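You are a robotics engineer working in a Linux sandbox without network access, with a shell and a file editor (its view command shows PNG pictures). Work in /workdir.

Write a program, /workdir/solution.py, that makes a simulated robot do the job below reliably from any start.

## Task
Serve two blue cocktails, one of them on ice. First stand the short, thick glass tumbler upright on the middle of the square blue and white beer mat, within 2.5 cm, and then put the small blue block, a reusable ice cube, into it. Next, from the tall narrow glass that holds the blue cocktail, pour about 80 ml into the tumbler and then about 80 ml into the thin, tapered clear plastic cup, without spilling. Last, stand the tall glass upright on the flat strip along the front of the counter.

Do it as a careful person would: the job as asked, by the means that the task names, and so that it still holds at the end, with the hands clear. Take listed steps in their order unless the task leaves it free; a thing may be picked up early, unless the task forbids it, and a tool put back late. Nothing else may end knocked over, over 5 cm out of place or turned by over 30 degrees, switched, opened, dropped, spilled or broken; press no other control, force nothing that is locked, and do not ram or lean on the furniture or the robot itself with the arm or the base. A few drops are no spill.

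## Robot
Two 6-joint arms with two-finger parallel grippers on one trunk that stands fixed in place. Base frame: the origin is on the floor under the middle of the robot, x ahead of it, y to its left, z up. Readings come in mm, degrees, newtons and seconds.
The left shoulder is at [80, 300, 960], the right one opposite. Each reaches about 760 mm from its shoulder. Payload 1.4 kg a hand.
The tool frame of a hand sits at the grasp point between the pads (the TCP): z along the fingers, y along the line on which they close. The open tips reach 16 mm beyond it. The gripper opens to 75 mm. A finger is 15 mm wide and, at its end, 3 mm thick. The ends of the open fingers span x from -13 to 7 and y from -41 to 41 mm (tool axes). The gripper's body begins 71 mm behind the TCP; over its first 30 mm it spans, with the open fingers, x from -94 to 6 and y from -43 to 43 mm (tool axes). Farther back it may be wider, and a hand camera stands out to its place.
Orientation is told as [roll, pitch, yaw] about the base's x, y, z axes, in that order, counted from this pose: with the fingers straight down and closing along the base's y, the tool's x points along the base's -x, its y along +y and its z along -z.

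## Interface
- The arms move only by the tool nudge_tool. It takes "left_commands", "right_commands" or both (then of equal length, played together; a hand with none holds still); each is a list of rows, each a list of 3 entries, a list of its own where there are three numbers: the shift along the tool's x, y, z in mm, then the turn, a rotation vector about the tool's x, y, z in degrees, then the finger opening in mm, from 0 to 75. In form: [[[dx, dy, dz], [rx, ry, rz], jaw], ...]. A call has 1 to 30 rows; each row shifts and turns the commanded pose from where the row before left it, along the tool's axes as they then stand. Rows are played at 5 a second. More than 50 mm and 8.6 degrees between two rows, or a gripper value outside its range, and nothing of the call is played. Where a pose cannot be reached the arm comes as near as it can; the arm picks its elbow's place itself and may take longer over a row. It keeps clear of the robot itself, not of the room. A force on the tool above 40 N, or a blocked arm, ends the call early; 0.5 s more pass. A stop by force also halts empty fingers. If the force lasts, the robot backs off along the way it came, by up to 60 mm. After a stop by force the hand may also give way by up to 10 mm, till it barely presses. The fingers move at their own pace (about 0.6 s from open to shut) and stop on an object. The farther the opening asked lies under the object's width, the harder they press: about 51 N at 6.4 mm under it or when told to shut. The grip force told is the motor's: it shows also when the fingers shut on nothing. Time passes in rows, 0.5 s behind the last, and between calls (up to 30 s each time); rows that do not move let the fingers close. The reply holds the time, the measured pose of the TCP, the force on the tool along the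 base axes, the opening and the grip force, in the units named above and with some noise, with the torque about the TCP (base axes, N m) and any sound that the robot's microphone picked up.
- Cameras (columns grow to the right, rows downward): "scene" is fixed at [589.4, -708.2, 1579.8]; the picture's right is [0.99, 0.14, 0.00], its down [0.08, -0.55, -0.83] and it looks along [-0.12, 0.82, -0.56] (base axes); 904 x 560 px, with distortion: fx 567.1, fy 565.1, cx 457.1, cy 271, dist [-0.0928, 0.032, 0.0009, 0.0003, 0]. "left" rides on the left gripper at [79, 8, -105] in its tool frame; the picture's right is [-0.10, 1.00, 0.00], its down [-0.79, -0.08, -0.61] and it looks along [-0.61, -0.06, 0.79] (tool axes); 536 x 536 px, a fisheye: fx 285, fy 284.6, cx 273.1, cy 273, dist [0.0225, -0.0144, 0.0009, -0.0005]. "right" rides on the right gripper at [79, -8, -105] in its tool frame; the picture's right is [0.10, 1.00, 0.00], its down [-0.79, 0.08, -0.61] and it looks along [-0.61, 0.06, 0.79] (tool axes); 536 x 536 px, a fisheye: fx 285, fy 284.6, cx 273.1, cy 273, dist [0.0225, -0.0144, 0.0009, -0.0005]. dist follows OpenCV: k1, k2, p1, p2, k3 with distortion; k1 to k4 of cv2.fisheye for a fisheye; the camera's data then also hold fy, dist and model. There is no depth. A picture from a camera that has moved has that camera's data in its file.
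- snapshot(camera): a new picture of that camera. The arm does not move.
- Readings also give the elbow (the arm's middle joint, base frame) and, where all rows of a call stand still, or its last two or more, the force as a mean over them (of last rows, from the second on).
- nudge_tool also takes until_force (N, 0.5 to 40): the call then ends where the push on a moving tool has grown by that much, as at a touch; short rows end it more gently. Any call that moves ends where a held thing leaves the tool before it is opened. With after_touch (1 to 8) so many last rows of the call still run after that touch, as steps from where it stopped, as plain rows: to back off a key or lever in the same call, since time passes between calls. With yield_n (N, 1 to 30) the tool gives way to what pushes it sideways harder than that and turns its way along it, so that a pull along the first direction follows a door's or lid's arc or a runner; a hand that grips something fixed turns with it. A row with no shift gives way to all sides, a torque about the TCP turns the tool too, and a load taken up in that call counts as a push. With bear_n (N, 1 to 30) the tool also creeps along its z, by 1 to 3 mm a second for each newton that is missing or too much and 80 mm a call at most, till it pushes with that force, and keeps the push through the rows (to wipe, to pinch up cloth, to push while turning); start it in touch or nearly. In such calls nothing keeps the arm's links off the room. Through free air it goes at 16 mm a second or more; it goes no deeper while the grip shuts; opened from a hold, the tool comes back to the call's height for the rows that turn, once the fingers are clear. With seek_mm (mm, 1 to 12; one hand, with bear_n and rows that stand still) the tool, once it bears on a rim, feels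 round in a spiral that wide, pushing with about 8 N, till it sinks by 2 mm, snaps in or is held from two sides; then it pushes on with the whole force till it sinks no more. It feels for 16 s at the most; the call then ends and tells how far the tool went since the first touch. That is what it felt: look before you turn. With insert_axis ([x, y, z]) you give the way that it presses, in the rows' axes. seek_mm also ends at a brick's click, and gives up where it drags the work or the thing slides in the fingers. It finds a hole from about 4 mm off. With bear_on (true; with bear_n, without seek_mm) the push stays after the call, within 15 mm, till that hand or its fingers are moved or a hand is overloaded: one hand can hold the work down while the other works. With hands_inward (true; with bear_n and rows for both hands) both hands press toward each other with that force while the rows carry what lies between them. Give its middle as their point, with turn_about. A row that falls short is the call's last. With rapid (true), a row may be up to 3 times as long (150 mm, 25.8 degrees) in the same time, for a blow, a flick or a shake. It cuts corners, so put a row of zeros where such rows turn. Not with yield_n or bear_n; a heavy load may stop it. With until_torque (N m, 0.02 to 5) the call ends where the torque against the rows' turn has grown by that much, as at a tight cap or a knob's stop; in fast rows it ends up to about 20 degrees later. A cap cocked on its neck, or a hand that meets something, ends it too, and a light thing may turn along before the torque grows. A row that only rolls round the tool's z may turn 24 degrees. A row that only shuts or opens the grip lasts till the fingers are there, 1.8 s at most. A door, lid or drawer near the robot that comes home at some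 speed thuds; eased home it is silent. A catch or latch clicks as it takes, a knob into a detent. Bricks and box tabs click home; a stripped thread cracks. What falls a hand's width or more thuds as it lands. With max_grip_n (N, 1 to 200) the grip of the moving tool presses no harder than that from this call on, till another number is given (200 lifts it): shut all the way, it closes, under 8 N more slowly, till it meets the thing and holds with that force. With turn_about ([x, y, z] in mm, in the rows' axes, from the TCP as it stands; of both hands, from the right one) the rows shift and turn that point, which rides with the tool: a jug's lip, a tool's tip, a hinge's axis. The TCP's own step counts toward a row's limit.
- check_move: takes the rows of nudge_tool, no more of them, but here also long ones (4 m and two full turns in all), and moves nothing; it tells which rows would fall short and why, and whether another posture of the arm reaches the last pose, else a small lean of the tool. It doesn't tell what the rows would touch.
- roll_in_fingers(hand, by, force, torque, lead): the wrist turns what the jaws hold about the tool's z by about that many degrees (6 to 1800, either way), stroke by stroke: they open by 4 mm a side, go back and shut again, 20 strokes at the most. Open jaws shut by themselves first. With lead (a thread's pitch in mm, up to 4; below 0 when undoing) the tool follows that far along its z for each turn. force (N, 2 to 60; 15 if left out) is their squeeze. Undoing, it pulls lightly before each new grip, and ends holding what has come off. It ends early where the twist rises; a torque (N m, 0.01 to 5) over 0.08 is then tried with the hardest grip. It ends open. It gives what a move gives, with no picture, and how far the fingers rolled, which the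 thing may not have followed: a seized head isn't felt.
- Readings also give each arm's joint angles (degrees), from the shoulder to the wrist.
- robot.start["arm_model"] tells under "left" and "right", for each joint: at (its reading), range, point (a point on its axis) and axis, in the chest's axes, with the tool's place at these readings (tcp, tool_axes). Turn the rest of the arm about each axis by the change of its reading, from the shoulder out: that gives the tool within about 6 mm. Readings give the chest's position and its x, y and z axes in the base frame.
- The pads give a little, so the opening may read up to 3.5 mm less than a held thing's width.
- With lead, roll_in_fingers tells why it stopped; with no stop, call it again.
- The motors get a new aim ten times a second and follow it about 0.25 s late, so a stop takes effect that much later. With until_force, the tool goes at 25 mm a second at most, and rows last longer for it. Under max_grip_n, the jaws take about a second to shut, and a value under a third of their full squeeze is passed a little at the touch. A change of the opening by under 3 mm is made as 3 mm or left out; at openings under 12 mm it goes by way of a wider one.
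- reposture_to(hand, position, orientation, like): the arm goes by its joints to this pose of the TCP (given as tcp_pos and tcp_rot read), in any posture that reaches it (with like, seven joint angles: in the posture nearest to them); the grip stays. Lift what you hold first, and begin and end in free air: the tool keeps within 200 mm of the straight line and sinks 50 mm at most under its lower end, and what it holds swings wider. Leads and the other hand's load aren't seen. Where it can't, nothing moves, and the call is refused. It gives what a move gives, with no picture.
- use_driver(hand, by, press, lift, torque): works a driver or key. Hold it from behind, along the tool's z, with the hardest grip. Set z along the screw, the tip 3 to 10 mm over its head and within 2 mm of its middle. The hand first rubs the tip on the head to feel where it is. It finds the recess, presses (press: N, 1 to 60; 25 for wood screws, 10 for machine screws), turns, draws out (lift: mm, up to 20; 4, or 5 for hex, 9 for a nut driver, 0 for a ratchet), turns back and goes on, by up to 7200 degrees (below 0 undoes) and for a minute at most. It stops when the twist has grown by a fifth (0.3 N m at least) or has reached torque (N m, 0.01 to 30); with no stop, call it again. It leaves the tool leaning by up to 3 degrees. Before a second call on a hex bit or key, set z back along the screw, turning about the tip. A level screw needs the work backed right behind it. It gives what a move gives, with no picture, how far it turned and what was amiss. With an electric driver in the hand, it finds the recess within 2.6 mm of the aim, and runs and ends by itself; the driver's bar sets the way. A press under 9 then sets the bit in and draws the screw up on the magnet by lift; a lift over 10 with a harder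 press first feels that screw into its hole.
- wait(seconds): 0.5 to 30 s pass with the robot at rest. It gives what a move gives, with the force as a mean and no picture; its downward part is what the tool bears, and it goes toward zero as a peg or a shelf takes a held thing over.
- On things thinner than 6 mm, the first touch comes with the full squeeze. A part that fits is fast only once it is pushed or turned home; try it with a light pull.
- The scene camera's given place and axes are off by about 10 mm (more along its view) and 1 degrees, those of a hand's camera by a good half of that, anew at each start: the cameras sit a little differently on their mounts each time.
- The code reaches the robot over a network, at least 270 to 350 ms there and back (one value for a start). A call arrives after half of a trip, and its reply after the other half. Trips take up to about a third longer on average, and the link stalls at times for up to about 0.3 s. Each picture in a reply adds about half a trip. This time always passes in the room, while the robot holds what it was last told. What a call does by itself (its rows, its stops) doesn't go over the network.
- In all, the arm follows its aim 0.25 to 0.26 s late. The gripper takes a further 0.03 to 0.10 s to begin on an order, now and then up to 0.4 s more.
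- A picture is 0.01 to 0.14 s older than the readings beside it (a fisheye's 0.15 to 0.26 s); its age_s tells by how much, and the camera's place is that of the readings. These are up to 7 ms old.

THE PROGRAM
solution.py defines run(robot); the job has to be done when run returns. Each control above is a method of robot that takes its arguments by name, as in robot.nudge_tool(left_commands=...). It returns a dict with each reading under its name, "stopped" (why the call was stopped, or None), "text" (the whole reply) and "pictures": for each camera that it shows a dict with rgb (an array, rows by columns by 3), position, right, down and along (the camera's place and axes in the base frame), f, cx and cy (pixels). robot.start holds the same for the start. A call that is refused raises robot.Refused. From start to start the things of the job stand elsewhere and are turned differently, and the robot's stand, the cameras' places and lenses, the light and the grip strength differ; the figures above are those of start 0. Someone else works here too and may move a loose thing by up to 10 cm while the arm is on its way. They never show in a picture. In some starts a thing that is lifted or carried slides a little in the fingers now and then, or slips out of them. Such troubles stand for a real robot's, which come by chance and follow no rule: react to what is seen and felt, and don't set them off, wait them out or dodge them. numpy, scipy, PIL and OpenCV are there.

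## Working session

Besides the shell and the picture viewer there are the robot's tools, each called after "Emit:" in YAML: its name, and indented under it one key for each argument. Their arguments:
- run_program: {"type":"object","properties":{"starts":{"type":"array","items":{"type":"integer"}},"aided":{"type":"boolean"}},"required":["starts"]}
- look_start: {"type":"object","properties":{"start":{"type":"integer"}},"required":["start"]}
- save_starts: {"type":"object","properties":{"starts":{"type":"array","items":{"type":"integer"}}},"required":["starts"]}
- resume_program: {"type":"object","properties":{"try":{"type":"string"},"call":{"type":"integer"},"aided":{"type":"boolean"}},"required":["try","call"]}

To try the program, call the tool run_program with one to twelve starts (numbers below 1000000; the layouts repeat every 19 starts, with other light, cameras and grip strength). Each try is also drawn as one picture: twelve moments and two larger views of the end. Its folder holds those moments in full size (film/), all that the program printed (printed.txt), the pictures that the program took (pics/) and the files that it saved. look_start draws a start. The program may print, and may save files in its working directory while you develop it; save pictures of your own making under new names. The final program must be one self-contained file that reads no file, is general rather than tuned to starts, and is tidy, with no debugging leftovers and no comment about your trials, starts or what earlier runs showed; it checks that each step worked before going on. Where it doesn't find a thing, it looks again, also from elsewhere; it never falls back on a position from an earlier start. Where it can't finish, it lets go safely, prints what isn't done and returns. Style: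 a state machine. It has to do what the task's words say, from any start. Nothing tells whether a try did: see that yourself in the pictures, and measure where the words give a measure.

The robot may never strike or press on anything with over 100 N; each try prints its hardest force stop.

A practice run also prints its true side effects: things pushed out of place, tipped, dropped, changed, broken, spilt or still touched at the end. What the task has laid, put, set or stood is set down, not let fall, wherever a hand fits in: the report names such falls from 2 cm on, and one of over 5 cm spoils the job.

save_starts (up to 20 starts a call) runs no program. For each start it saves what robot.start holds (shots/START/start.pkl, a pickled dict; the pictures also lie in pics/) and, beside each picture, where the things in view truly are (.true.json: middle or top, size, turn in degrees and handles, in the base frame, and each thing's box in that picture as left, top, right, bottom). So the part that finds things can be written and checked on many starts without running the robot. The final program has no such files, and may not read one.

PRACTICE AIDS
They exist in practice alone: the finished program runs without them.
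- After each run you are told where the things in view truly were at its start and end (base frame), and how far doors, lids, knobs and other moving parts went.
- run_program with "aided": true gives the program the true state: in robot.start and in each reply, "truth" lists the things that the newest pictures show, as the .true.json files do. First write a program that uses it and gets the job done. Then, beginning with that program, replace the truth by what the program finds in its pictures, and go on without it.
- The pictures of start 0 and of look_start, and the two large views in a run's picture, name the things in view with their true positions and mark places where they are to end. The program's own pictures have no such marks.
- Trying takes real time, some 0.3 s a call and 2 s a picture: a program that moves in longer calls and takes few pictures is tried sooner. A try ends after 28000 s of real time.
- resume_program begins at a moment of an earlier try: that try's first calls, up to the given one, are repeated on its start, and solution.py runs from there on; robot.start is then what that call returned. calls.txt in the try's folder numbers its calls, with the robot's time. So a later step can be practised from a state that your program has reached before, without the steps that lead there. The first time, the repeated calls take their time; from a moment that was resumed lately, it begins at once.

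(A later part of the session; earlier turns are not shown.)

View /tmp/a.png

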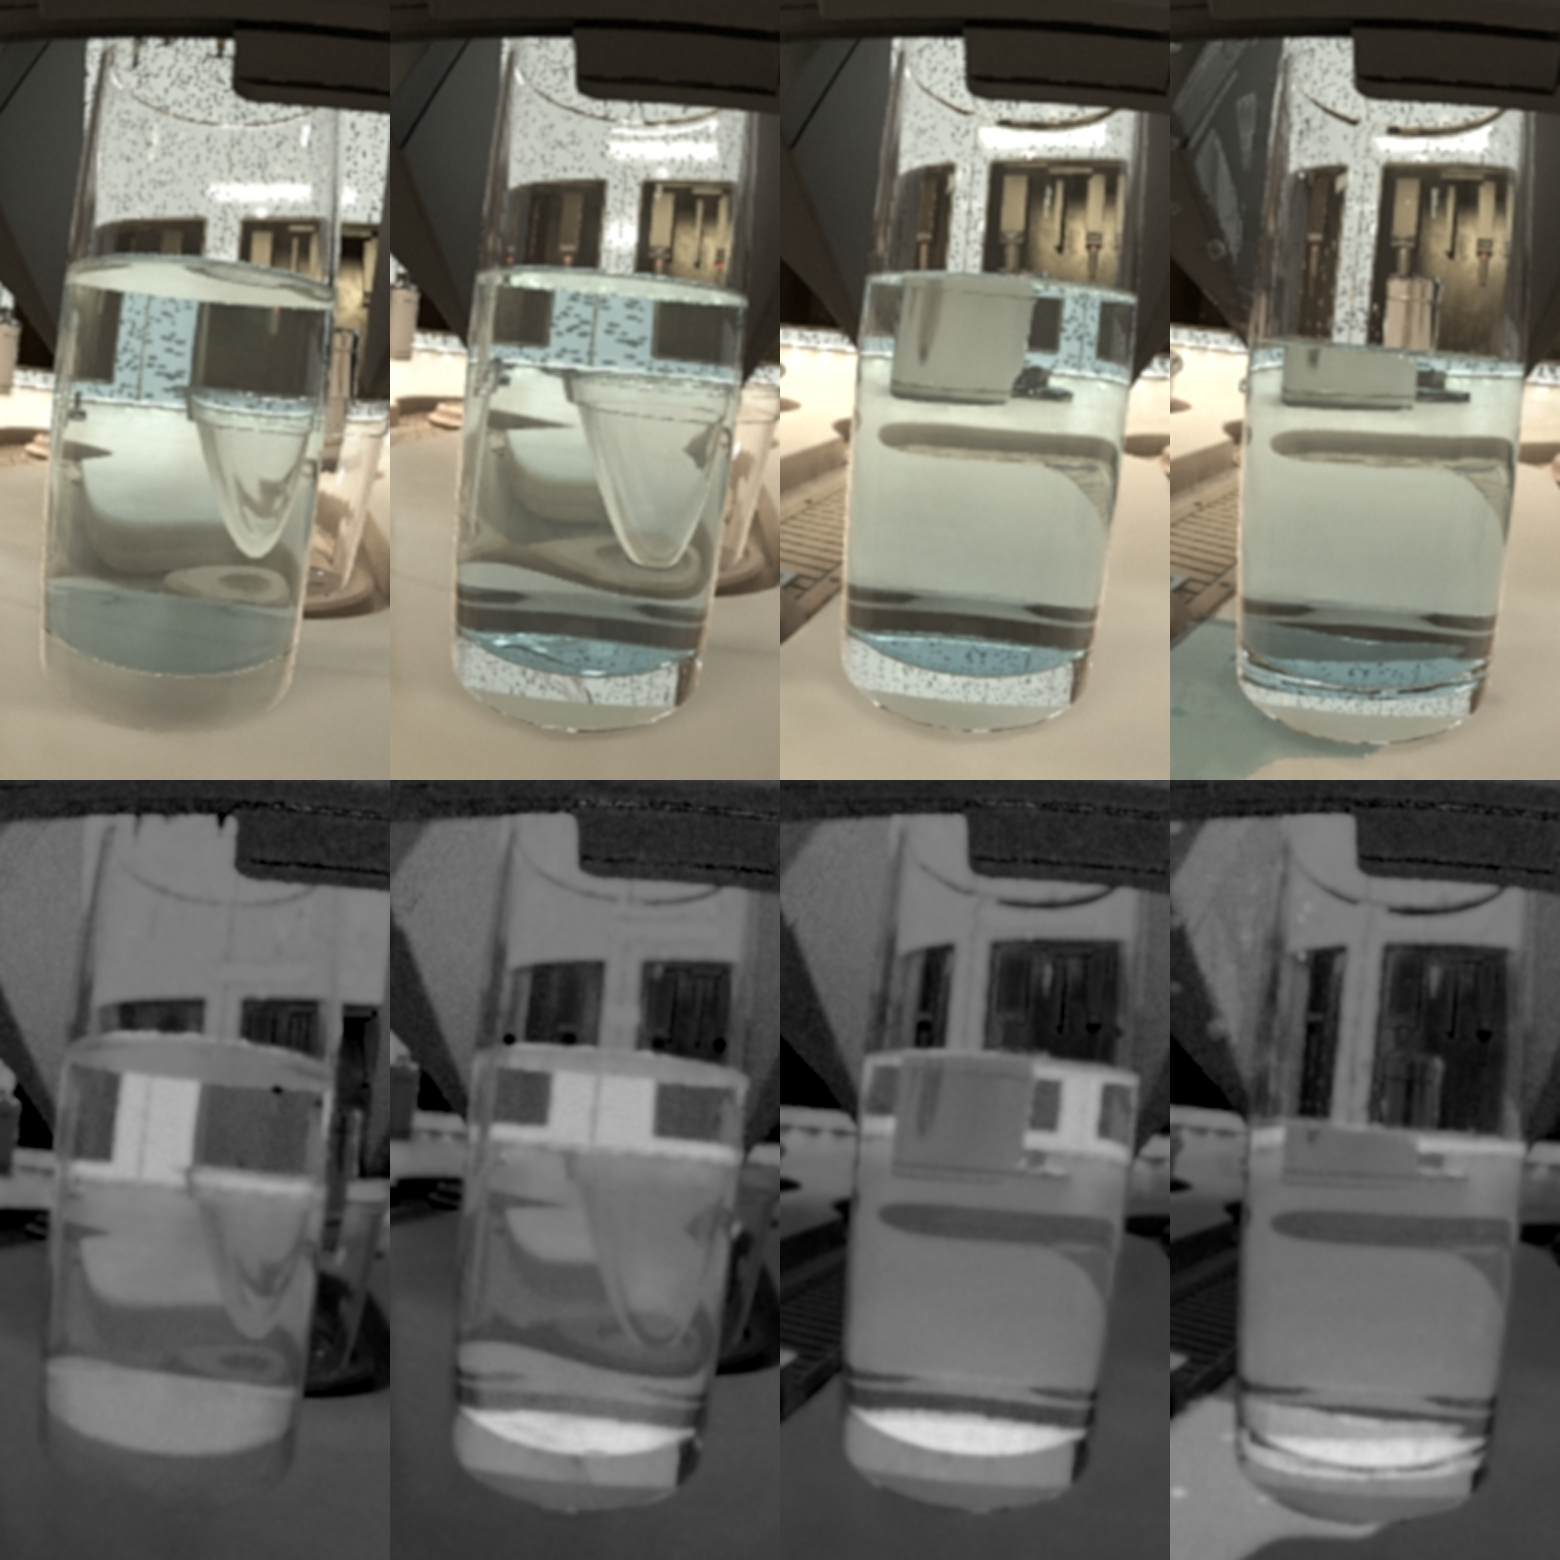

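```bash
cd /workdir && python3 - <<'E'
p='src/a_head.py'; s=open(p).read()
s=s.replace("import itertools\n","import copy\nimport itertools\n")
s=s.replace('''def attitude(azimuth, pitch):
    """Tool axes with the fingers `pitch` off straight down, pointing towards `azimuth`."""
    return turn([0, 0, azimuth]) @ turn([0, -pitch, 0]) @ FINGERS_DOWN
''','''def attitude(azimuth, pitch):
    """Tool axes with the fingers `pitch` off straight down, pointing towards `azimuth`."""
    azimuth, pitch = np.broadcast_arrays(np.asarray(azimuth, float), np.radians(pitch))
    ahead, sine, cosine = heading(azimuth), np.sin(pitch)[..., None], np.cos(pitch)[..., None]
    return np.stack([-cosine * ahead - sine * UP, heading(azimuth + 90), sine * ahead - cosine * UP], -1)


def posed(points, position, axes):
    """Points given in a frame's axes, for one pose of that frame or for many."""
    return position[..., None, :] + points @ np.swapaxes(axes, -1, -2)


def combinations(*choices):
    """One flat array for each choice, together covering all their combinations."""
    return [part.ravel().astype(float) for part in np.meshgrid(*choices, indexing="ij")]
''')
s=s.replace('''def bearing(vector):
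    return float(np.degrees(np.arctan2(vector[1], vector[0])))''','''def bearing(vector):
    return np.degrees(np.arctan2(vector[..., 1], vector[..., 0]))''')
s=s.replace('''COUNTER = 900.0
''','''COUNTER = 900.0
WORK_AREA = np.array([[320.0, -650.0], [830.0, 650.0]])


class Setback(Exception):
    """A step did not go as planned."""
''')
open(p,'w').write(s)
p='src/c_shapes.py'; s=open(p).read()
s=s.replace('''def grid(xs, ys, zs, yaws=(0.0,)):
    return np.stack(np.meshgrid(xs, ys, zs, yaws, indexing="ij"), -1).reshape(-1, 4).astype(float)


''','')
s=s.replace("places = grid(*(np.arange(low, high, step) for low, high in region.T), heights, self.yaws)","places = np.stack(combinations(*(np.arange(*span, step) for span in region.T), heights, self.yaws), 1)")
s=s.replace('''    def flank(self, view, place):''','''    def hull(self):
        """Points on an upright cylinder around the thing, in its own axes."""
        angles, heights = combinations(np.arange(12) * 30.0, np.linspace(0, self.height, 2 + int(self.height / 40)))
        return self.radius * heading(angles) + heights[:, None] * UP

    def flank(self, view, place):''')
s=s.replace('''    def reaches(self, view, place):
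        return (14, 8, 4''','''    def hull(self):
        return np.stack(combinations(*[np.linspace(-self.half, self.half, 3)] * 3), 1) + self.half * UP

    def reaches(self, view, place):
        return (14, 8, 4''')
s=s.replace("    radius = height = foot = 0.0\n","    radius = height = foot = weight = 0.0\n    lowest_view = 20.0    # the least angle from above at which its outline can be measured\n")
s=s.replace('''    def __init__(self, radius, height, ring, line_width, contrast, foot=0.0):
        self.radius, self.height, self.ring, self.foot = radius, height, ring, foot
''','''    def __init__(self, radius, height, ring, line_width, contrast, foot=0.0, weight=0.0):
        self.radius, self.height, self.ring, self.foot, self.weight = radius, height, ring, foot, weight
''')
s=s.replace('''    yaw_play = 30.0

    def outline(self, eye):
        middle''','''    yaw_play, weight, lowest_view = 30.0, 0.8, 10.0

    def outline(self, eye):
        middle''')
s=s.replace("line_width=2.8, contrast=0.15)","line_width=2.8, contrast=0.15, weight=2.6)").replace("line_width=2.0, contrast=0.15)","line_width=2.0, contrast=0.15, weight=5.2)")
s=s.replace('''SHAPES = {"tumbler": TUMBLER, "glass": GLASS, "cup": CUP, "mat": MAT, "cube": CUBE}''','''SHAPES = {"mat": MAT, "cube": CUBE, "glass": GLASS, "tumbler": TUMBLER, "cup": CUP}''')
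open(p,'w').write(s)
p='src/d_fingers.py'; s=open(p).read()
s=s.replace("shifts = grid(*[np.arange(-16, 16.1, 2)] * 3)[:, :3]","shifts = np.stack(combinations(*[np.arange(-16, 16.1, 2)] * 3), 1)")
s=s.replace('''PALM = np.array([[x, y, z] for x in (8, -44, -94) for y in (-48, 0, 48) for z in (-60, -101)], float)
''','''PALM = np.stack(combinations(np.linspace(-94, 8, 5), np.linspace(-48, 48, 5), (-62, -101)), 1)
# Balls (x, y, z, radius) around the gripper's motor, the camera and the camera's bracket.
BALLS = np.array([[-44, 0, -120, 40], [-44, 0, -160, 42], [79, 0, -105, 18], [50, 0, -117, 14], [20, 0, -128, 14]], float)
''')
open(p,'w').write(s)
p='src/e_arm.py'; s=open(p).read()
s=s.replace('''"""Joint angles, points on the joints' axes, those axes, and by how many mm the arm could still stretch."""''','''"""Joint angles, points on the joints' axes, and those axes. Too far a pose gives a stretched arm."""''')
s=s.replace("return angles + self.zero, points, lines, upper + fore - span","return angles + self.zero, points, lines")
s=s.replace('''    def ease(self, position, axes):
        """How far a pose lies inside the arm's range, in degrees or the like; below 0 it is out of reach."""
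        angles, _, _, stretch = self.posture(position, axes)
        return np.minimum(np.minimum(angles - self.limits[:, 0], self.limits[:, 1] - angles).min(-1), stretch - 4)
''','''    def ease(self, angles):
        """How far joint angles lie inside the arm's range; below 0 they are out of reach."""
        return np.minimum(angles - self.limits[:, 0], self.limits[:, 1] - angles).min(-1)
''')
s=s.replace('''self.posture(tcp, tool)[0]
''','''self.posture(tcp, tool)[0]
        self.limits[2, 0] = self.zero[2] + 12   # keeps the elbow from straightening
''')
s=s.replace("_, points, lines, _ = self.posture","_, points, lines = self.posture")
open(p,'w').write(s)
E
cat > src/f_hand.py <<'E'


# ---------------------------------------------------------------- hands

def blend(poses, marks, at):
    """Poses in between a list of poses that are reached at the given marks."""
    positions, axes = (np.array(part) for part in zip(*poses))
    leg = np.clip(np.searchsorted(marks, at) - 1, 0, len(poses) - 2)
    share = ((at - marks[leg]) / (marks[leg + 1] - marks[leg]))[:, None]
    turns = Rotation.from_matrix(np.swapaxes(axes[:-1], 1, 2) @ axes[1:]).as_rotvec()
    return (positions[leg] + share * (positions[leg + 1] - positions[leg]),
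            axes[leg] @ Rotation.from_rotvec(share * turns[leg]).as_matrix())


def timing(poses, speed, rate):
    """When each of a list of poses is reached, at `speed` mm and `rate` degrees a unit of time."""
    legs = [max(np.linalg.norm(b[0] - a[0]) / speed, np.linalg.norm(turn_vector(a[1].T @ b[1])) / rate, 1e-6)
            for a, b in zip(poses, poses[1:])]
    return np.r_[0, np.cumsum(legs)]


def raised(pose, by):
    return pose[0] + by * UP, pose[1]


class Load(NamedTuple):
    """A thing in the fingers."""
    name: str
    foot: np.ndarray   # the middle of its foot, in tool axes
    axes: np.ndarray   # its own axes, in tool axes
    pitch: float       # the tool's pitch at which it is about upright
    width: float       # the opening as read on it

    def hull(self):
        return posed(SHAPES[self.name].hull(), self.foot, self.axes)

    def centre(self):
        return self.foot + 0.36 * SHAPES[self.name].height * self.axes[:, 2]


class Hand:
    """One arm with its gripper and camera. Poses are true ones; the arm's flaws are made up for in here.

    Its offsets are the true joint angles less the read ones, followed by a shift of the whole arm.
    """

    ROW = 0.2   # seconds
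    doubt = np.diag([1.0, 1.0, 1.2, 3.0, 3.0, 2.5, 5.0, 5.0, 4.0]) ** 2
    noise = np.array([1.5, 1.5, 0.6])

    def __init__(self, robot, name, side):
        self.robot, self.name, self.side, self.reading = robot, name, side, robot.start
        self.arm = Arm(robot.start["arm_model"][name], np.array(robot.start["chest position"]), side)
        self.offsets = np.zeros(9)
        self.trim = np.zeros(6)   # joint angles that are added to the command against friction
        self.load, self.weight, self.centre = None, 0.0, np.zeros(3)
        self.opening = 75.0
        self.aim = self.command = position, axes = self.read_pose()
        self.blank = view = View(robot.start["pictures"][name])
        self.stated_mount = self.mount = (view.position - position) @ axes, axes.T @ view.axes

    # -- where it is

    def read_pose(self):
        rotation = Rotation.from_euler("xyz", self.reading[self.name + "_tcp_rot"], degrees=True)
        return np.array(self.reading[self.name + "_tcp_pos"], float), rotation.as_matrix() @ FINGERS_DOWN

    def true_pose(self, read, offsets):
        position, axes = self.arm.pose(self.arm.posture(*read)[0] + offsets[:6])
        return position + offsets[6:], axes

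    def pose(self):
        return self.true_pose(self.read_pose(), self.offsets)

    def angles(self, positions, axes):
        """The joint angles that are read at true poses."""
        return self.arm.posture(positions - self.offsets[6:], axes)[0] - self.offsets[:6]

    def correct(self, offsets):
        self.aim = self.true_pose(self.arm.pose(self.angles(*self.aim)), offsets)
        self.offsets = offsets

    def width(self):
        return self.reading[self.name + "_grip_width"]

    def error(self):
        """Shift and turn from where the tool is to where it should be."""
        position, axes = self.pose()
        return self.aim[0] - position, turn_vector(self.aim[1] @ axes.T)

    # -- what it can do

    def ease(self, positions, axes, load):
        angles = self.angles(positions, axes)
        if load:
            angles = angles - self.arm.give(positions, axes, SHAPES[load.name].weight, load.centre())
        return self.arm.ease(angles)

    def body(self, positions, axes, opening):
        """Middles and radii of balls that stand for the gripper and the forearm, at many poses."""
        points = np.concatenate([both_fingers(FINGER, opening), PALM])
        joints = self.arm.posture(positions, axes)[1]
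        elbow, bend = joints[..., 2:3, :], joints[..., 3:4, :]
        forearm = elbow + np.linspace(0, 1, 5)[:, None] * (bend - elbow)
        middles = np.concatenate([posed(np.concatenate([points, BALLS[:, :3]]), positions, axes), forearm], -2)
        return middles, np.r_[np.zeros(len(points)), BALLS[:, 3], np.full(5, 45.0)]

    # -- moving

    def commands(self, positions, axes, weights, trims):
        return self.arm.pose(self.angles(positions, axes) + trims
                             - self.arm.give(positions, axes, weights, self.centre))

    def play(self, positions, axes):
        rows = []
        for position, frame in zip(positions, axes):
            last, last_frame = self.command
            rows.append([((position - last) @ last_frame).tolist(), turn_vector(last_frame.T @ frame).tolist(),
                         float(self.opening)])
            self.command = position, frame
        self.reading = self.robot.nudge_tool(**{self.name + "_commands": rows})
        trouble = self.reading["stopped"] or next((key for key in self.reading if "out of reach" in key), None)
        if trouble:
            self.aim, self.trim = self.pose(), np.zeros(6)
            self.command = self.commands(*self.aim, self.weight, self.trim)
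            raise Setback(f"the {self.name} hand was stopped: {trouble}")

    def move(self, poses, speed=150.0, rate=30.0, weight=None, trim=None):
        """Goes smoothly through poses while the borne weight and the trim change to the given ones."""
        poses = [self.aim, *poses]
        marks = timing(poses, speed * self.ROW, rate * self.ROW)
        weights = np.array([self.weight, self.weight if weight is None else weight])
        trims = np.array([self.trim, self.trim if trim is None else trim])
        length = max(marks[-1] + np.abs(trims[1] - trims[0]).max() / 2 + abs(weights[1] - weights[0]), 1.0)
        calls = int(np.ceil(length / 26))
        count = int(np.ceil(length / calls)) + 3
        paces = np.minimum(np.minimum(np.arange(count), np.arange(count)[::-1]) + 1, 4.0)
        for call in range(calls):
            shares = (call + np.cumsum(paces) / paces.sum()) / calls
            positions, axes = blend(poses, marks, shares * marks[-1])
            weight, trim = np.interp(shares, [0, 1], weights), trims[0] + shares[:, None] * (trims[1] - trims[0])
            self.play(*self.commands(positions, axes, weight, trim))
            self.aim, self.weight, self.trim = (positions[-1], axes[-1]), weight[-1], trim[-1]

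    def settle(self, shift=2.0, angle=1.5, tries=3):
        """Trims the command till the tool is at its aim."""
        for _ in range(tries):
            off, turned = self.error()
            if np.linalg.norm(off) < shift and np.linalg.norm(turned) < angle:
                break
            lag = self.angles(*self.aim) - self.angles(*self.pose())
            self.move([self.aim], trim=np.clip(self.trim + lag, -6, 6))

    def grip(self, opening):
        self.opening = opening
        self.play([self.command[0]], [self.command[1]])
        return self.width()

    # -- looking

    def camera(self, view, offsets):
        position, axes = self.true_pose(view.read_pose, offsets)
        return position + axes @ self.mount[0], axes @ self.mount[1]

    def pixels(self, points):
        """Where points given in tool axes show in the hand's pictures."""
        return self.blank.lens((points - self.mount[0]) @ self.mount[1])

    def masked(self, view, opening, load):
        """A copy of a view of this hand's camera in which the gripper and a load are left out."""
        view = copy.copy(view)
        view.usable = self.blank.usable.copy()
        parts = np.split(both_fingers(FINGER, opening), 2) + [PALM] + ([load.hull()] if load else [])
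        for part in parts:
            view.hide(self.pixels(part))
        return view

    def look(self):
        """A new view from the hand's camera."""
        view = View(self.robot.snapshot(camera=self.name)["pictures"][self.name])
        axes = view.axes @ self.stated_mount[1].T
        view.eye, view.read_pose = self, (view.position - axes @ self.stated_mount[0], axes)
        view.position, view.axes = self.camera(view, self.offsets)
        return self.masked(view, self.width(), self.load)

    def in_tool_axes(self, view):
        """A copy of a view of this hand's camera that is posed in tool axes and has nothing left out."""
        view = copy.copy(view)
        (view.position, view.axes), view.usable = self.mount, self.blank.usable.copy()
        return view

    def calibrate(self):
        """Finds how the camera sits on its mount. Returns whether the fingers showed well enough."""
        self.mount = self.stated_mount
        shift, twist, score = find_mount(self.in_tool_axes(self.look()), self.width())
        if score > 0.5:
            self.mount = self.mount[0] + shift, self.mount[1] @ twist
        return score > 0.5
E
cat > src/g_map.py <<'E'


# ---------------------------------------------------------------- where things stand

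class SceneCamera:
    """The fixed camera. Its offsets are a shift and a turn in its own axes."""

    doubt = np.diag([8.0, 8.0, 16.0, 0.7, 0.7, 0.7]) ** 2
    noise = np.array([2.0, 6.0, 30.0])   # beyond a fit's own: in any direction, along the ray, and in tilt

    def __init__(self, robot):
        self.robot, self.offsets = robot, np.zeros(6)

    def look(self):
        view = View(self.robot.snapshot(camera="scene")["pictures"]["scene"])
        view.eye, view.stated = self, (view.position, view.axes)
        view.position, view.axes = self.camera(view, self.offsets)
        return view

    def camera(self, view, offsets):
        position, axes = view.stated
        return position + axes @ offsets[:3], axes @ turn(offsets[3:])

    def correct(self, offsets):
        self.offsets = offsets


class Map:
    """A Kalman filter over the things' places and the offsets of each camera or of the arm that bears it."""

    def __init__(self, eyes):
        self.eyes, self.places = eyes, {}
        self.confirmed = set()   # the things that a hand's camera has seen
        self.covariance = block_diag(*(eye.doubt for eye in eyes), np.eye(2 * len(SHAPES)))
        sizes = [len(eye.doubt) for eye in eyes] + [2] * len(SHAPES)
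        self.slots = dict(zip([*eyes, *SHAPES], np.split(np.arange(sum(sizes)), np.cumsum(sizes)[:-1])))

    def put(self, name, place, doubt):
        """Notes a thing's new place, known to about `doubt`."""
        slot = self.slots[name]
        self.covariance[slot] = self.covariance[:, slot] = 0
        self.covariance[slot, slot] = doubt ** 2
        self.places[name] = np.array([place[0], place[1], COUNTER + SHAPES[name].foot, place[3]])

    def forget(self, name):
        self.confirmed.discard(name)
        self.places.pop(name, None)

    def doubt(self, name):
        slot = self.slots[name]
        return float(np.sqrt(self.covariance[slot, slot].max()))

    def loosen(self, eye, share):
        """Allows for an arm's offsets having changed with its posture or load."""
        self.covariance[np.ix_(self.slots[eye], self.slots[eye])] += share ** 2 * eye.doubt

    def absorb(self, view, name, sighting):
        """Takes a sighting in and corrects the view's pose."""
        eye, hub = view.eye, SHAPES[name].height * UP
        position, axes = view.position, view.axes
        own = np.r_[self.slots[eye], self.slots[name]]
        ray = unit(sighting.place[:3] + hub - position)
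        noise = sighting.covariance + block_diag(
            eye.noise[0] ** 2 * np.eye(3) + eye.noise[1] ** 2 * np.outer(ray, ray), eye.noise[2] ** 2 * np.eye(2))

        def seeming(change):
            true_position, true_axes = eye.camera(view, eye.offsets + change[:-2])
            skew = axes @ true_axes.T
            top = self.places[name][:3] + np.r_[change[-2:], 0] + hub
            return np.r_[position + skew @ (top - true_position) - hub, turn_vector(skew)[:2]]

        for moved in (name not in self.places, True):
            if moved:
                self.put(name, sighting.place, 100.0)
            slope = np.zeros((5, len(self.covariance)))
            expected = seeming(np.zeros(len(own)))
            slope[:, own] = np.stack([(seeming(0.01 * e) - expected) / 0.01 for e in np.eye(len(own))], 1)
            surprise = np.r_[sighting.place[:3], sighting.tilt] - expected
            spread = slope @ self.covariance @ slope.T + noise
            if surprise @ np.linalg.solve(spread, surprise) < 18:
                gain = self.covariance @ slope.T @ np.linalg.inv(spread)
                self.apply(gain @ surprise)
                self.covariance -= gain @ spread @ gain.T
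                break
        view.position, view.axes = eye.camera(view, eye.offsets)
        self.places[name][3] = sighting.place[3] + turn_vector(view.axes @ axes.T)[2]

    def apply(self, change):
        for eye in self.eyes:
            eye.correct(eye.offsets + change[self.slots[eye]])
        for name, place in self.places.items():
            place[:2] += change[self.slots[name]]

    def gaps(self, points, ignore=()):
        """Distance of points from the counter and the things on it. A thing not yet seen may be anywhere."""
        unseen = [shape.height for name, shape in SHAPES.items() if name not in self.confirmed and name not in ignore]
        gaps = points[..., 2] - COUNTER - max(unseen, default=0.0)
        for name, (x, y, z, _) in self.places.items():
            if name != "mat" and name not in ignore:
                shape = SHAPES[name]
                aside = np.hypot(points[..., 0] - x, points[..., 1] - y) - shape.radius - min(self.doubt(name), 15)
                above = points[..., 2] - z - shape.height
                gaps = np.minimum(gaps, np.where((aside > 0) & (above > 0), np.hypot(aside, above),
                                                 np.maximum(aside, above)))
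        return gaps
E
```

```text
(no output)
```

```bash
cd /workdir && python3 - <<'E'
p='src/g_map.py'; s=open(p).read()
i=s.index("    def gaps(self")
s=s[:i]+'''    def top(self, name):
        return self.places[name][:3] + SHAPES[name].height * UP

    def floor(self):
        """The height above which it is safe to be anywhere, as a thing not yet seen may stand anywhere."""
        return COUNTER + max((shape.height for name, shape in SHAPES.items() if name not in self.confirmed), default=0)

    def gaps(self, points, ignore=()):
        """Distance of points from the things that stand on the counter."""
        gaps = np.full(points.shape[:-1], np.inf)
        for name in self.places.keys() - {"mat", *ignore}:
            x, y, z = self.top(name)
            aside = np.hypot(points[..., 0] - x, points[..., 1] - y) - SHAPES[name].radius - min(self.doubt(name), 15)
            above = points[..., 2] - z
            gaps = np.minimum(gaps, np.where((aside > 0) & (above > 0), np.hypot(aside, above), np.maximum(aside, above)))
        return gaps
'''
s=s.replace("self.confirmed = set()   # the things that a hand's camera has seen","self.confirmed = set()   # the things that a hand's camera has seen, also those in a hand")
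open(p,'w').write(s)
E
cat > src/h_plan.py <<'E'


# ---------------------------------------------------------------- planning

GLASS_PITCH, GLASS_GRIP = 70.0, 80.0   # the tool's pitch on the tall glass, and the height at which it takes it
WEDGE = 17.5                           # the pitch at which a finger's two edges slope alike
LIFT = 30.0
OPENINGS = {"tumbler": 36.0, "cube": 70.0, "glass": 75.0}


class Grasp(NamedTuple):
    merit: float
    hand: Hand
    pose: tuple
    ready: tuple   # the pose from which it is approached
    load: Load


class Pour(NamedTuple):
    """A way to tip the tall glass over a vessel."""
    target: str
    direction: float   # the bearing in which the glass tips
    azimuth: float     # the fingers' bearing while it is upright

    def poses(self, world, load, tilts):
        """The tool's poses for some tilts. The lip stays short of the vessel's middle and clear of its rim."""
        rim, ahead, angles = world.top(self.target), heading(self.direction), np.radians(tilts)
        forward = np.interp(tilts, [0, 42], [-75, -11])
        height = np.maximum(np.interp(tilts, [0, 42, 55, 70, 80], [195, 55, 39, 28, 22]),
                            COUNTER + 25 + GLASS.height * np.cos(angles) - rim[2])
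        upright = attitude(self.azimuth, load.pitch)
        upright = Rotation.align_vectors([UP], [upright @ load.axes[:, 2]])[0].as_matrix() @ upright
        lip = load.foot + GLASS.height * load.axes[:, 2] + GLASS.ring * ahead @ upright
        axes = Rotation.from_rotvec(angles[:, None] * np.cross(UP, ahead)).as_matrix() @ upright
        return rim + forward[:, None] * ahead + height[:, None] * UP - axes @ lip, axes


def retreat(name, axes):
    """The way from a grasp to where the open fingers are well clear of the thing."""
    if name == "glass":
        return 10 * UP - 65 * np.cross(axes[..., 1], UP)
    return 60 * UP + 0 * axes[..., 1]


def grasp_poses(name, place, radial):
    """Positions, axes and pitches of the tool for the ways to take a thing, from about the bearing `radial`."""
    if name == "glass":
        azimuth, pitch = combinations(radial + np.arange(-60, 61, 7.5), [GLASS_PITCH])
        return place[:3] + GLASS_GRIP * UP + 0 * heading(azimuth), attitude(azimuth, pitch), pitch
    if name == "tumbler":   # pinched by its wall
        azimuth, pitch, side = combinations(radial + np.arange(-60, 61, 12), (25, 35, 45, 52, 60), (-1, 1))
        depth, aside, reach = 2 + 22 * np.cos(np.radians(pitch)), 37.5 * side, 0.7
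    else:                   # by its top, so that it can be lowered far into the tumbler
        azimuth, pitch = combinations(place[3] + np.arange(4) * 90, (17, 24, 30, 36, 42, 48, 54))
        depth, aside, reach = np.full(len(pitch), 10.0), 0 * pitch, 2.0
    ahead = np.minimum(reach * depth * np.tan(np.radians(pitch - WEDGE)), 12)
    tips = (place[:3] + (SHAPES[name].height - depth)[:, None] * UP + aside[:, None] * heading(azimuth + 90)
            + ahead[:, None] * heading(azimuth))
    axes = attitude(azimuth, pitch)
    return tips - 16 * axes[..., 2], axes, pitch


class Planner:
    """Chooses poses and ways that the arms can reach and that keep clear of everything on the map."""

    def __init__(self, world):
        self.world, self.random = world, np.random.default_rng(0)

    def clearance(self, hand, positions, axes, opening, load=None, ignore=()):
        middles, radii = hand.body(positions, axes, opening)
        if load:
            middles = np.concatenate([middles, posed(load.hull(), positions, axes)], -2)
            radii = np.r_[radii, np.zeros(len(load.hull()))]
        return (np.minimum(self.world.gaps(middles, ignore), middles[..., 2] - self.world.floor()) - radii).min(-1)

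    def comfort(self, hand, positions, axes, opening, load=None, ignore=(), standing=False):
        """How well the hand can take each pose: up to 10, and below 0 if it can't. A `standing` load is let be."""
        clearance = self.clearance(hand, positions, axes, opening, None if standing else load, ignore)
        return np.minimum(np.minimum(hand.ease(positions, axes, load) - 2, (clearance - 6) / 2), 10)

    def grasp(self, hands, name, onward):
        """The best grasp on a thing, or None. onward(hand, load) tells how comfortably the job can go on from it."""
        place, opening, best, known = self.world.places[name], OPENINGS[name], None, {}
        for hand in hands:
            positions, axes, pitches = grasp_poses(name, place, bearing(place[:3] - hand.arm.base))
            ready = positions + retreat(name, axes)
            comforts = np.min([self.comfort(hand, at, axes, opening, ignore=[name]) for at in (positions, ready)], 0)
            for i in np.flatnonzero(comforts > 0):
                load = Load(name, (place[:3] - positions[i]) @ axes[i], axes[i].T @ turn([0, 0, place[3]]),
                            pitches[i], 0.0)
                kind = (hand.name, *np.round(load.foot))
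                if kind not in known:
                    known[kind] = onward(hand, load)
                comfort = min(comforts[i], known[kind], hand.ease(positions[i] + LIFT * UP, axes[i], load) - 2)
                swing = np.linalg.norm(turn_vector(hand.aim[1].T @ axes[i]))
                merit = min(comfort, 6) + 0.2 * comfort - 0.2 * pitches[i] - 0.02 * swing
                if comfort > 0 and (best is None or merit > best.merit):
                    best = Grasp(merit, hand, (positions[i], axes[i]), (ready[i], axes[i]), load)
        return best

    def placing(self, hand, load, feet, ignore=()):
        """The best pose for standing a load with its foot at one of `feet`, and how comfortable that is."""
        which, swing = combinations(np.arange(len(feet)), np.arange(-60, 61, 10))
        feet, ignore = np.array(feet)[which.astype(int)], [load.name, *ignore]
        axes = attitude(bearing(feet - hand.arm.base) + swing, load.pitch)
        positions, opening = feet - axes @ load.foot, OPENINGS[load.name]
        comforts = np.min([self.comfort(hand, positions, axes, opening, load, ignore, standing=True),
                           self.comfort(hand, positions + LIFT * UP, axes, opening, load, ignore, standing=True),
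                           self.comfort(hand, positions + retreat(load.name, axes), axes, opening, None, ignore)], 0)
        turning = np.abs((bearing(axes[..., 1]) - bearing(hand.aim[1][:, 1]) + 180) % 360 - 180)
        i = np.argmax(comforts - 0.02 * np.abs(swing) - 0.02 * turning
                      - 0.01 * np.linalg.norm(positions - hand.aim[0], axis=1))
        return (positions[i], axes[i]), comforts[i]

    def free_spots(self, name, xs, ys):
        """The places of a grid on the counter where a thing would stand well clear of the others and the mat."""
        spots = np.stack(combinations(xs, ys, [COUNTER]), 1)
        gaps = np.minimum(self.world.gaps(spots, [name]),
                          np.linalg.norm(spots - self.world.places["mat"][:3], axis=1) - MAT.radius + 20)
        return spots[gaps > SHAPES[name].radius + 45]

    def pour(self, hand, load, target):
        """The best way to pour into a vessel, and how comfortable that is."""
        radial, tilts, best = bearing(self.world.top(target) - hand.arm.base), np.array([0, 15, 30, 42, 55, 70, 86]), None
        for swing, aside in zip(*combinations(np.arange(-60, 61, 12), (-60, -45, 45, 60))):
            pour = Pour(target, radial + swing + aside, radial + swing)
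            positions, axes = pour.poses(self.world, load, tilts)
            comfort = hand.ease(positions, axes, load).min() - 2
            if comfort > 0:
                others = self.clearance(hand, positions, axes, 62, load, ["glass", target])
                comfort = min(comfort, 10, (others.min() - 6) / 2,
                              self.clearance(hand, positions, axes, 62, ignore=["glass"]).min() / 2)
            merit = comfort - 0.02 * abs(swing) + 0.1 * abs(aside)
            if best is None or (comfort > 0, merit) > (best[2] > 0, best[0]):
                best = merit, pour, comfort
        return best[1:]

    def sights(self, hand, positions, axes, name, place):
        """For many poses of a hand: the share of a thing's outline in its camera's sight, how far and how steeply."""
        shape, frame = SHAPES[name], turn([0, 0, place[3]])
        eyes = positions + axes @ hand.mount[0]
        points = posed(shape.outline((eyes[0] - place[:3]) @ frame)[0][::5], place[:3], frame)
        seen = hand.masked(hand.blank, hand.opening, hand.load).sees(hand.pixels((points - positions[:, None]) @ axes))
        lines = points[:, None] + np.linspace(0.1, 0.9, 7)[:, None] * (eyes[:, None] - points)[:, :, None]
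        seen &= self.world.gaps(lines, [name]).min(-1) > -6
        rays = eyes - place[:3] - shape.height * UP
        distances = np.linalg.norm(rays, axis=1)
        return seen.mean(1), distances, np.degrees(np.arcsin(rays[:, 2] / distances))

    def vantage(self, hand, name, place, near, count=1200):
        """A pose, `near` itself if that will do, from which the hand's camera shows a thing well, and its cost."""
        shape, draw = SHAPES[name], self.random.uniform
        azimuth = bearing(place[:3] - hand.arm.base) + draw(-45, 45, count)
        axes = attitude(azimuth, hand.load.pitch if hand.load else draw(15, 65, count))
        steep = np.radians(draw(shape.lowest_view + 4, 65, count))[:, None]
        away = np.sin(steep) * UP - np.cos(steep) * heading(azimuth + draw(-35, 35, count))
        positions = place[:3] + shape.height * UP + draw(150, 420, count)[:, None] * away - axes @ hand.mount[0]
        positions, axes = np.concatenate([[near[0]], positions]), np.concatenate([[near[1]], axes])
        reached = hand.ease(positions, axes, hand.load) > 2
        if not reached.any():
            return None, np.inf
        positions, axes = positions[reached], axes[reached]
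        travel = np.linalg.norm(positions - near[0], axis=1) / 120 + np.linalg.norm(axes - near[1], axis=(1, 2))
        comforts = self.comfort(hand, positions, axes, hand.opening, hand.load)
        shares, distances, slopes = self.sights(hand, positions, axes, name, place)
        costs = (travel + np.maximum(distances - 220, 0) / 50 + np.maximum(shape.lowest_view + 12 - slopes, 0) / 6
                 + 4 * (1 - shares) - (comforts + 3 * (travel == 0)) / 4)
        costs[(comforts < 5 * (travel > 0)) | (shares < 0.55) | (slopes < shape.lowest_view)] = np.inf
        i = np.argmin(costs)
        return (positions[i], axes[i]), costs[i]

    def route(self, hand, goal, count=150):
        """Poses that lead the hand to `goal` within its reach and with room to spare."""
        start, draw = hand.aim, self.random.uniform
        frames = blend([start, goal], np.array([0.0, 1.0]), np.linspace(0, 1, 101))[1]
        marks = np.linspace(0, 3, 31)
        mixing = np.stack([np.interp(marks, np.arange(4), corner) for corner in np.eye(4)], 1)
        best = -np.inf, None
        for boldness in (0.0, 0.5, 1.0, 1.0, 1.5):
            n = count if boldness else 1
            shares = np.stack([np.zeros(n), draw(0, 0.4, n), draw(0.6, 1, n), np.ones(n)], 1)
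            corners = start[0] + shares[..., None] * (goal[0] - start[0])
            outward = unit((corners[:, 1:3] - hand.arm.base) * [1, 1, 0])
            corners[:, 1:3] += boldness * (draw(-10, 170, (n, 2, 1)) * UP + draw(-140, 60, (n, 2, 1)) * outward
                                           + draw(-50, 50, (n, 2, 1)) * np.cross(UP, outward))
            shares[:, 1:3] = np.clip(shares[:, 1:3] + boldness * draw(-0.4, 0.4, (n, 2)), 0, 1)
            positions, axes = mixing @ corners, frames[np.rint(100 * shares @ mixing.T).astype(int)]
            eases = hand.ease(positions, axes, hand.load)
            lengths = np.linalg.norm(np.diff(corners, axis=1), axis=2).sum(1)
            reached = np.flatnonzero(eases.min(1) > min(1, eases[0, 0] - 0.5))
            if not len(reached):
                continue
            clearances = self.clearance(hand, positions[reached], axes[reached], hand.opening, hand.load)
            ends = [np.minimum(clearances[:, [k]], 30) + 0.25 * np.linalg.norm(positions[reached] - pose[0], axis=2)
                    for k, pose in ((0, start), (-1, goal))]
            shortfalls = (np.minimum(np.minimum(*ends), 30) - clearances).max(1)
            merits = -shortfalls - 0.015 * lengths[reached]
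            k = np.argmax(merits)
            if merits[k] > best[0] and shortfalls[k] < 12:
                best = merits[k], [(positions[reached[k], j], axes[reached[k], j]) for j in (10, 20)]
                if shortfalls[k] < 3:
                    break
        if best[1] is None:
            raise Setback(f"the {hand.name} hand has no free way")
        return [*best[1], goal]
E
cat > dev/tplan.py <<'E'
import sys; sys.path.insert(0,'dev')
from truepose import *
m=module()
class R: pass
for s in range(19):
    d,T=shot(s); r=R(); r.start=d
    H=[m.Hand(r,'left',1),m.Hand(r,'right',-1)]; W=m.Map(H); P=m.Planner(W)
    for n in m.SHAPES: W.put(n,tplace(T[NM[n]]),4); W.confirmed.add(n)
    for h in H: h.aim=np.array([311,h.side*367,1040.]),m.attitude(h.side*15,20)
    t0=time.time(); out='%2d'%s
    mat=W.top('mat')
    g=P.grasp(H,'tumbler',lambda h,l:P.placing(h,l,[mat])[1])
    out+=' tum '+('%5s p%2d c%4.1f'%(g.hand.name,g.load.pitch,P.placing(g.hand,g.load,[mat])[1]) if g else 'NONE           ')
    W.put('tumbler',W.places['mat'],4)
    g=P.grasp(H,'cube',lambda h,l:P.placing(h,l,[mat+40*m.UP],['tumbler'])[1])
    out+=' | cube '+('%5s p%2d c%4.1f'%(g.hand.name,g.load.pitch,P.placing(g.hand,g.load,[mat+40*m.UP],['tumbler'])[1]) if g else 'NONE           ')
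    W.places.pop('cube')
    g=P.grasp(H,'glass',lambda h,l:min(P.pour(h,l,t)[1] for t in('tumbler','cup')))
    if g:
        out+=' | glass %5s az%4.0f m%4.1f'%(g.hand.name,m.bearing(g.pose[1][:,1])-90,g.merit+14)
        for t in('tumbler','cup'):
            p,c=P.pour(g.hand,g.load,t); out+=' | %s dir%4.0f az%4.0f c%4.1f'%(t[:3],p.direction,p.azimuth,c)
    else: out+=' | glass NONE'
    print(out,'%.1fs'%(time.time()-t0),{n:tuple(tplace(T[NM[n]])[:2].astype(int).tolist()) for n in m.SHAPES} if 'NONE' in out else '')
E
python3 dev/tplan.py
```

```text
 0 tum  left p52 c10.0 | cube  left p48 c 5.5 | glass right az   4 m 3.6 | tum dir -34 az  26 c 3.9 | cup dir  80 az  20 c 5.6 0.2s 
 1 tum  left p60 c10.0 | cube right p42 c10.0 | glass right az -16 m 3.7 | tum dir  83 az  23 c 3.9 | cup dir  76 az  16 c 5.6 0.2s 
 2 tum right p52 c10.0 | cube NONE            | glass right az -18 m 3.7 | tum dir -45 az  15 c 3.9 | cup dir  72 az  12 c 5.6 0.3s {'mat': (561, -169), 'cube': (414, 22), 'glass': (466, -213), 'tumbler': (594, -20), 'cup': (700, -305)}
 3 tum right p45 c10.0 | cube right p42 c10.0 | glass right az -17 m 3.7 | tum dir -45 az  15 c 3.9 | cup dir  67 az   7 c 5.6 0.2s 
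 4 tum right p60 c10.0 | cube right p30 c10.0 | glass right az -16 m 3.7 | tum dir  72 az  12 c 3.9 | cup dir -68 az  -8 c 5.6 0.2s 
 5 tum right p52 c10.0 | cube right p24 c10.0 | glass right az -16 m 3.7 | tum dir  69 az   9 c 3.9 | cup dir  72 az  12 c 5.6 0.2s 
 6 tum  left p60 c 7.4 | cube right p54 c10.0 | glass right az -13 m 3.7 | tum dir -36 az  24 c 3.9 | cup dir  80 az  20 c 5.6 0.2s 
 7 tum  left p45 c10.0 | cube  left p42 c10.0 | glass right az -18 m 3.7 | tum dir -30 az  30 c 3.9 | cup dir  80 az  20 c 5.6 0.2s 
 8 tum  left p52 c10.0 | cube  left p54 c10.0 | glass NONE 0.2s {'mat': (625, 74), 'cube': (405, 222), 'glass': (517, -165), 'tumbler': (507, 293), 'cup': (700, -305)}
 9 tum  left p52 c10.0 | cube  left p54 c10.0 | glass right az -15 m 3.7 | tum dir  86 az  26 c 3.9 | cup dir -68 az  -8 c 5.6 0.2s 
10 tum  left p45 c10.0 | cube  left p36 c10.0 | glass right az -16 m 3.7 | tum dir 113 az  53 c 3.9 | cup dir  72 az  12 c 5.6 0.2s 
11 tum  left p52 c10.0 | cube right p48 c10.0 | glass right az -18 m 3.7 | tum dir -33 az  27 c 3.9 | cup dir  74 az  14 c 5.6 0.3s 
12 tum  left p52 c10.0 | cube right p30 c10.0 | glass right az -16 m 3.7 | tum dir  84 az  24 c 3.9 | cup dir  76 az  16 c 5.6 0.3s 
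13 tum  left p52 c10.0 | cube  left p36 c10.0 | glass NONE 0.1s {'mat': (457, -24), 'cube': (427, 170), 'glass': (606, -268), 'tumbler': (594, 37), 'cup': (700, -105)}
14 tum  left p45 c10.0 | cube  left p48 c10.0 | glass right az -12 m 3.7 | tum dir  89 az  29 c 3.9 | cup dir  80 az  20 c 5.6 0.3s 
15 tum  left p52 c10.0 | cube NONE            | glass right az -16 m 3.7 | tum dir -30 az  30 c 3.9 | cup dir  72 az  12 c 5.6 0.2s {'mat': (597, 12), 'cube': (476, 92), 'glass': (459, -1), 'tumbler': (602, 187), 'cup': (700, -305)}
16 tum  left p52 c10.0 | cube right p42 c10.0 | glass NONE 0.1s {'mat': (458, -142), 'cube': (498, 82), 'glass': (600, -247), 'tumbler': (602, 145), 'cup': (700, -105)}
17 tum right p45 c10.0 | cube right p17 c 6.5 | glass right az -17 m 3.7 | tum dir -50 az  10 c 3.9 | cup dir  67 az   7 c 5.6 0.3s 
18 tum right p52 c10.0 | cube right p48 c 6.3 | glass right az -18 m 3.7 | tum dir -35 az  25 c 3.9 | cup dir  72 az  12 c 5.6 0.3s 
```

```bash
cd /workdir && cat > /tmp/t.py <<'E'
import sys; sys.path.insert(0,'dev')
from truepose import *
m=module()
class R: pass
for s in (0,8,13,16):
    d,T=shot(s); r=R(); r.start=d
    H=[m.Hand(r,'left',1),m.Hand(r,'right',-1)]; W=m.Map(H); P=m.Planner(W); h=H[1]
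    for n in m.SHAPES: W.put(n,tplace(T[NM[n]]),4); W.confirmed.add(n)
    W.put('tumbler',W.places['mat'],4);W.places.pop('cube')
    g=P.grasp([h],'glass',lambda h,l:10); print(s,g and g.merit)
    for t in('tumbler','cup'):
        p,c=P.pour(h,g.load,t); print(t,p,c)
        tl=np.array([0,15,30,42,55,70,86]); X,A=p.poses(W,g.load,tl)
        print(h.ease(X,A,g.load)); 
        if c<0: print(h.angles(X,A).round(0))
        B,rad=h.body(X,A,62); G=W.gaps(B,['glass'])-rad; print(G.min(1),[((B[k,G[k].argmin()]-X[k])@A[k]).round(0) for k in (4,5,6)])
E
python3 /tmp/t.py
```

```text
0 -7.669777239388504
tumbler Pour(target='tumbler', direction=np.float64(-34.3025391043729), azimuth=np.float64(25.6974608956271)) 3.9069685433041244
[72.14 71.91 71.11 68.48 58.65 47.07 34.9 ]
[116.89  69.85  31.19   7.81  11.23  15.63  15.58] [array([-17., -37.,   2.]), array([-26., -39., -11.]), array([-90., -54., -48.])]
cup Pour(target='cup', direction=np.float64(80.44189089524863), azimuth=np.float64(20.441890895248633)) 5.621595962194965
[28.25 30.94 33.12 31.16 30.35 26.35 21.64]
[116.67  69.51  30.5   12.5   11.24  15.02  15.58] [array([-17.,  37.,   2.]), array([-26.,  39., -11.]), array([-90.,  54., -48.])]
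8 -7.624493476479123
tumbler Pour(target='tumbler', direction=np.float64(-26.492888040097213), azimuth=np.float64(33.50711195990279)) -15.34110415315114
[ 22.46  19.9   14.67   6.45 -13.34 -13.31 -13.28]
[[ 44.  37.  50.  23. 100.   4.]
 [ 41.  41.  47.  28.  91.  15.]
 [ 37.  47.  42.  33.  81.  25.]
 [ 33.  55.  34.  38.  72.  32.]
 [ 31.  65.  14.  51.  64.  40.]
 [ 29.  66.  14.  54.  54.  49.]
 [ 27.  68.  14.  55.  43.  59.]]
[116.89  69.85  31.19   7.81  11.23  15.63  15.58] [array([-17., -36.,   2.]), array([-26., -39., -11.]), array([-90., -54., -48.])]
cup Pour(target='cup', direction=np.float64(71.55231588134228), azimuth=np.float64(11.552315881342277)) 5.621595962195007
[31.71 34.36 36.55 34.81 34.12 30.48 26.26]
[116.67  69.51  30.5   12.5   11.24  15.02  15.58] [array([-17.,  36.,   2.]), array([-26.,  38., -11.]), array([-90.,  54., -48.])]
13 -7.63194148701611
tumbler Pour(target='tumbler', direction=np.float64(94.79107857015245), azimuth=np.float64(34.79107857015244)) 3.9069685433041457
[69.47 67.62 66.39 66.3  58.49 46.78 34.52]
[116.89  69.85  31.19   7.81  11.23  15.63  15.58] [array([-17.,  37.,   2.]), array([-26.,  39., -11.]), array([-90.,  54., -48.])]
cup Pour(target='cup', direction=np.float64(88.93463648105526), azimuth=np.float64(28.934636481055257)) -1.5979675909436857
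[15.25 18.39 20.71 17.67 16.23  9.88  0.4 ]
[[  2.  44.  43.  25.  65. -10.]
 [  6.  45.  46.  27.  75. -22.]
 [ 10.  47.  48.  27.  86. -33.]
 [ 14.  50.  45.  30.  96. -41.]
 [ 16.  52.  44.  31. 105. -50.]
 [ 19.  57.  37.  34. 115. -60.]
 [ 22.  63.  28.  38. 127. -72.]]
[116.67  69.51  30.5   12.5   11.24  15.02  15.58] [array([-17.,  36.,   2.]), array([-26.,  39., -11.]), array([-90.,  54., -48.])]
16 -7.652010181441128
tumbler Pour(target='tumbler', direction=np.float64(-38.33779039824394), azimuth=np.float64(21.662209601756057)) 3.906968543304135
[61.09 58.26 55.85 54.76 57.32 45.89 33.34]
[116.89  69.85  31.19   7.81  11.23  15.63  15.58] [array([-17., -36.,   2.]), array([-26., -39., -11.]), array([-90., -54., -48.])]
cup Pour(target='cup', direction=np.float64(88.95031678603965), azimuth=np.float64(28.95031678603965)) -1.6164823557762844
[15.2  18.35 20.69 17.65 16.22  9.87  0.38]
[[  2.  44.  43.  25.  65. -10.]
 [  6.  45.  46.  27.  75. -22.]
 [ 10.  47.  48.  27.  86. -33.]
 [ 14.  50.  45.  30.  96. -41.]
 [ 16.  52.  44.  31. 105. -50.]
 [ 19.  57.  37.  34. 115. -60.]
 [ 22.  63.  28.  38. 127. -72.]]
[116.67  69.51  30.5   12.5   11.24  15.02  15.58] [array([-17.,  36.,   2.]), array([-26.,  38., -11.]), array([-90.,  54., -48.])]
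```

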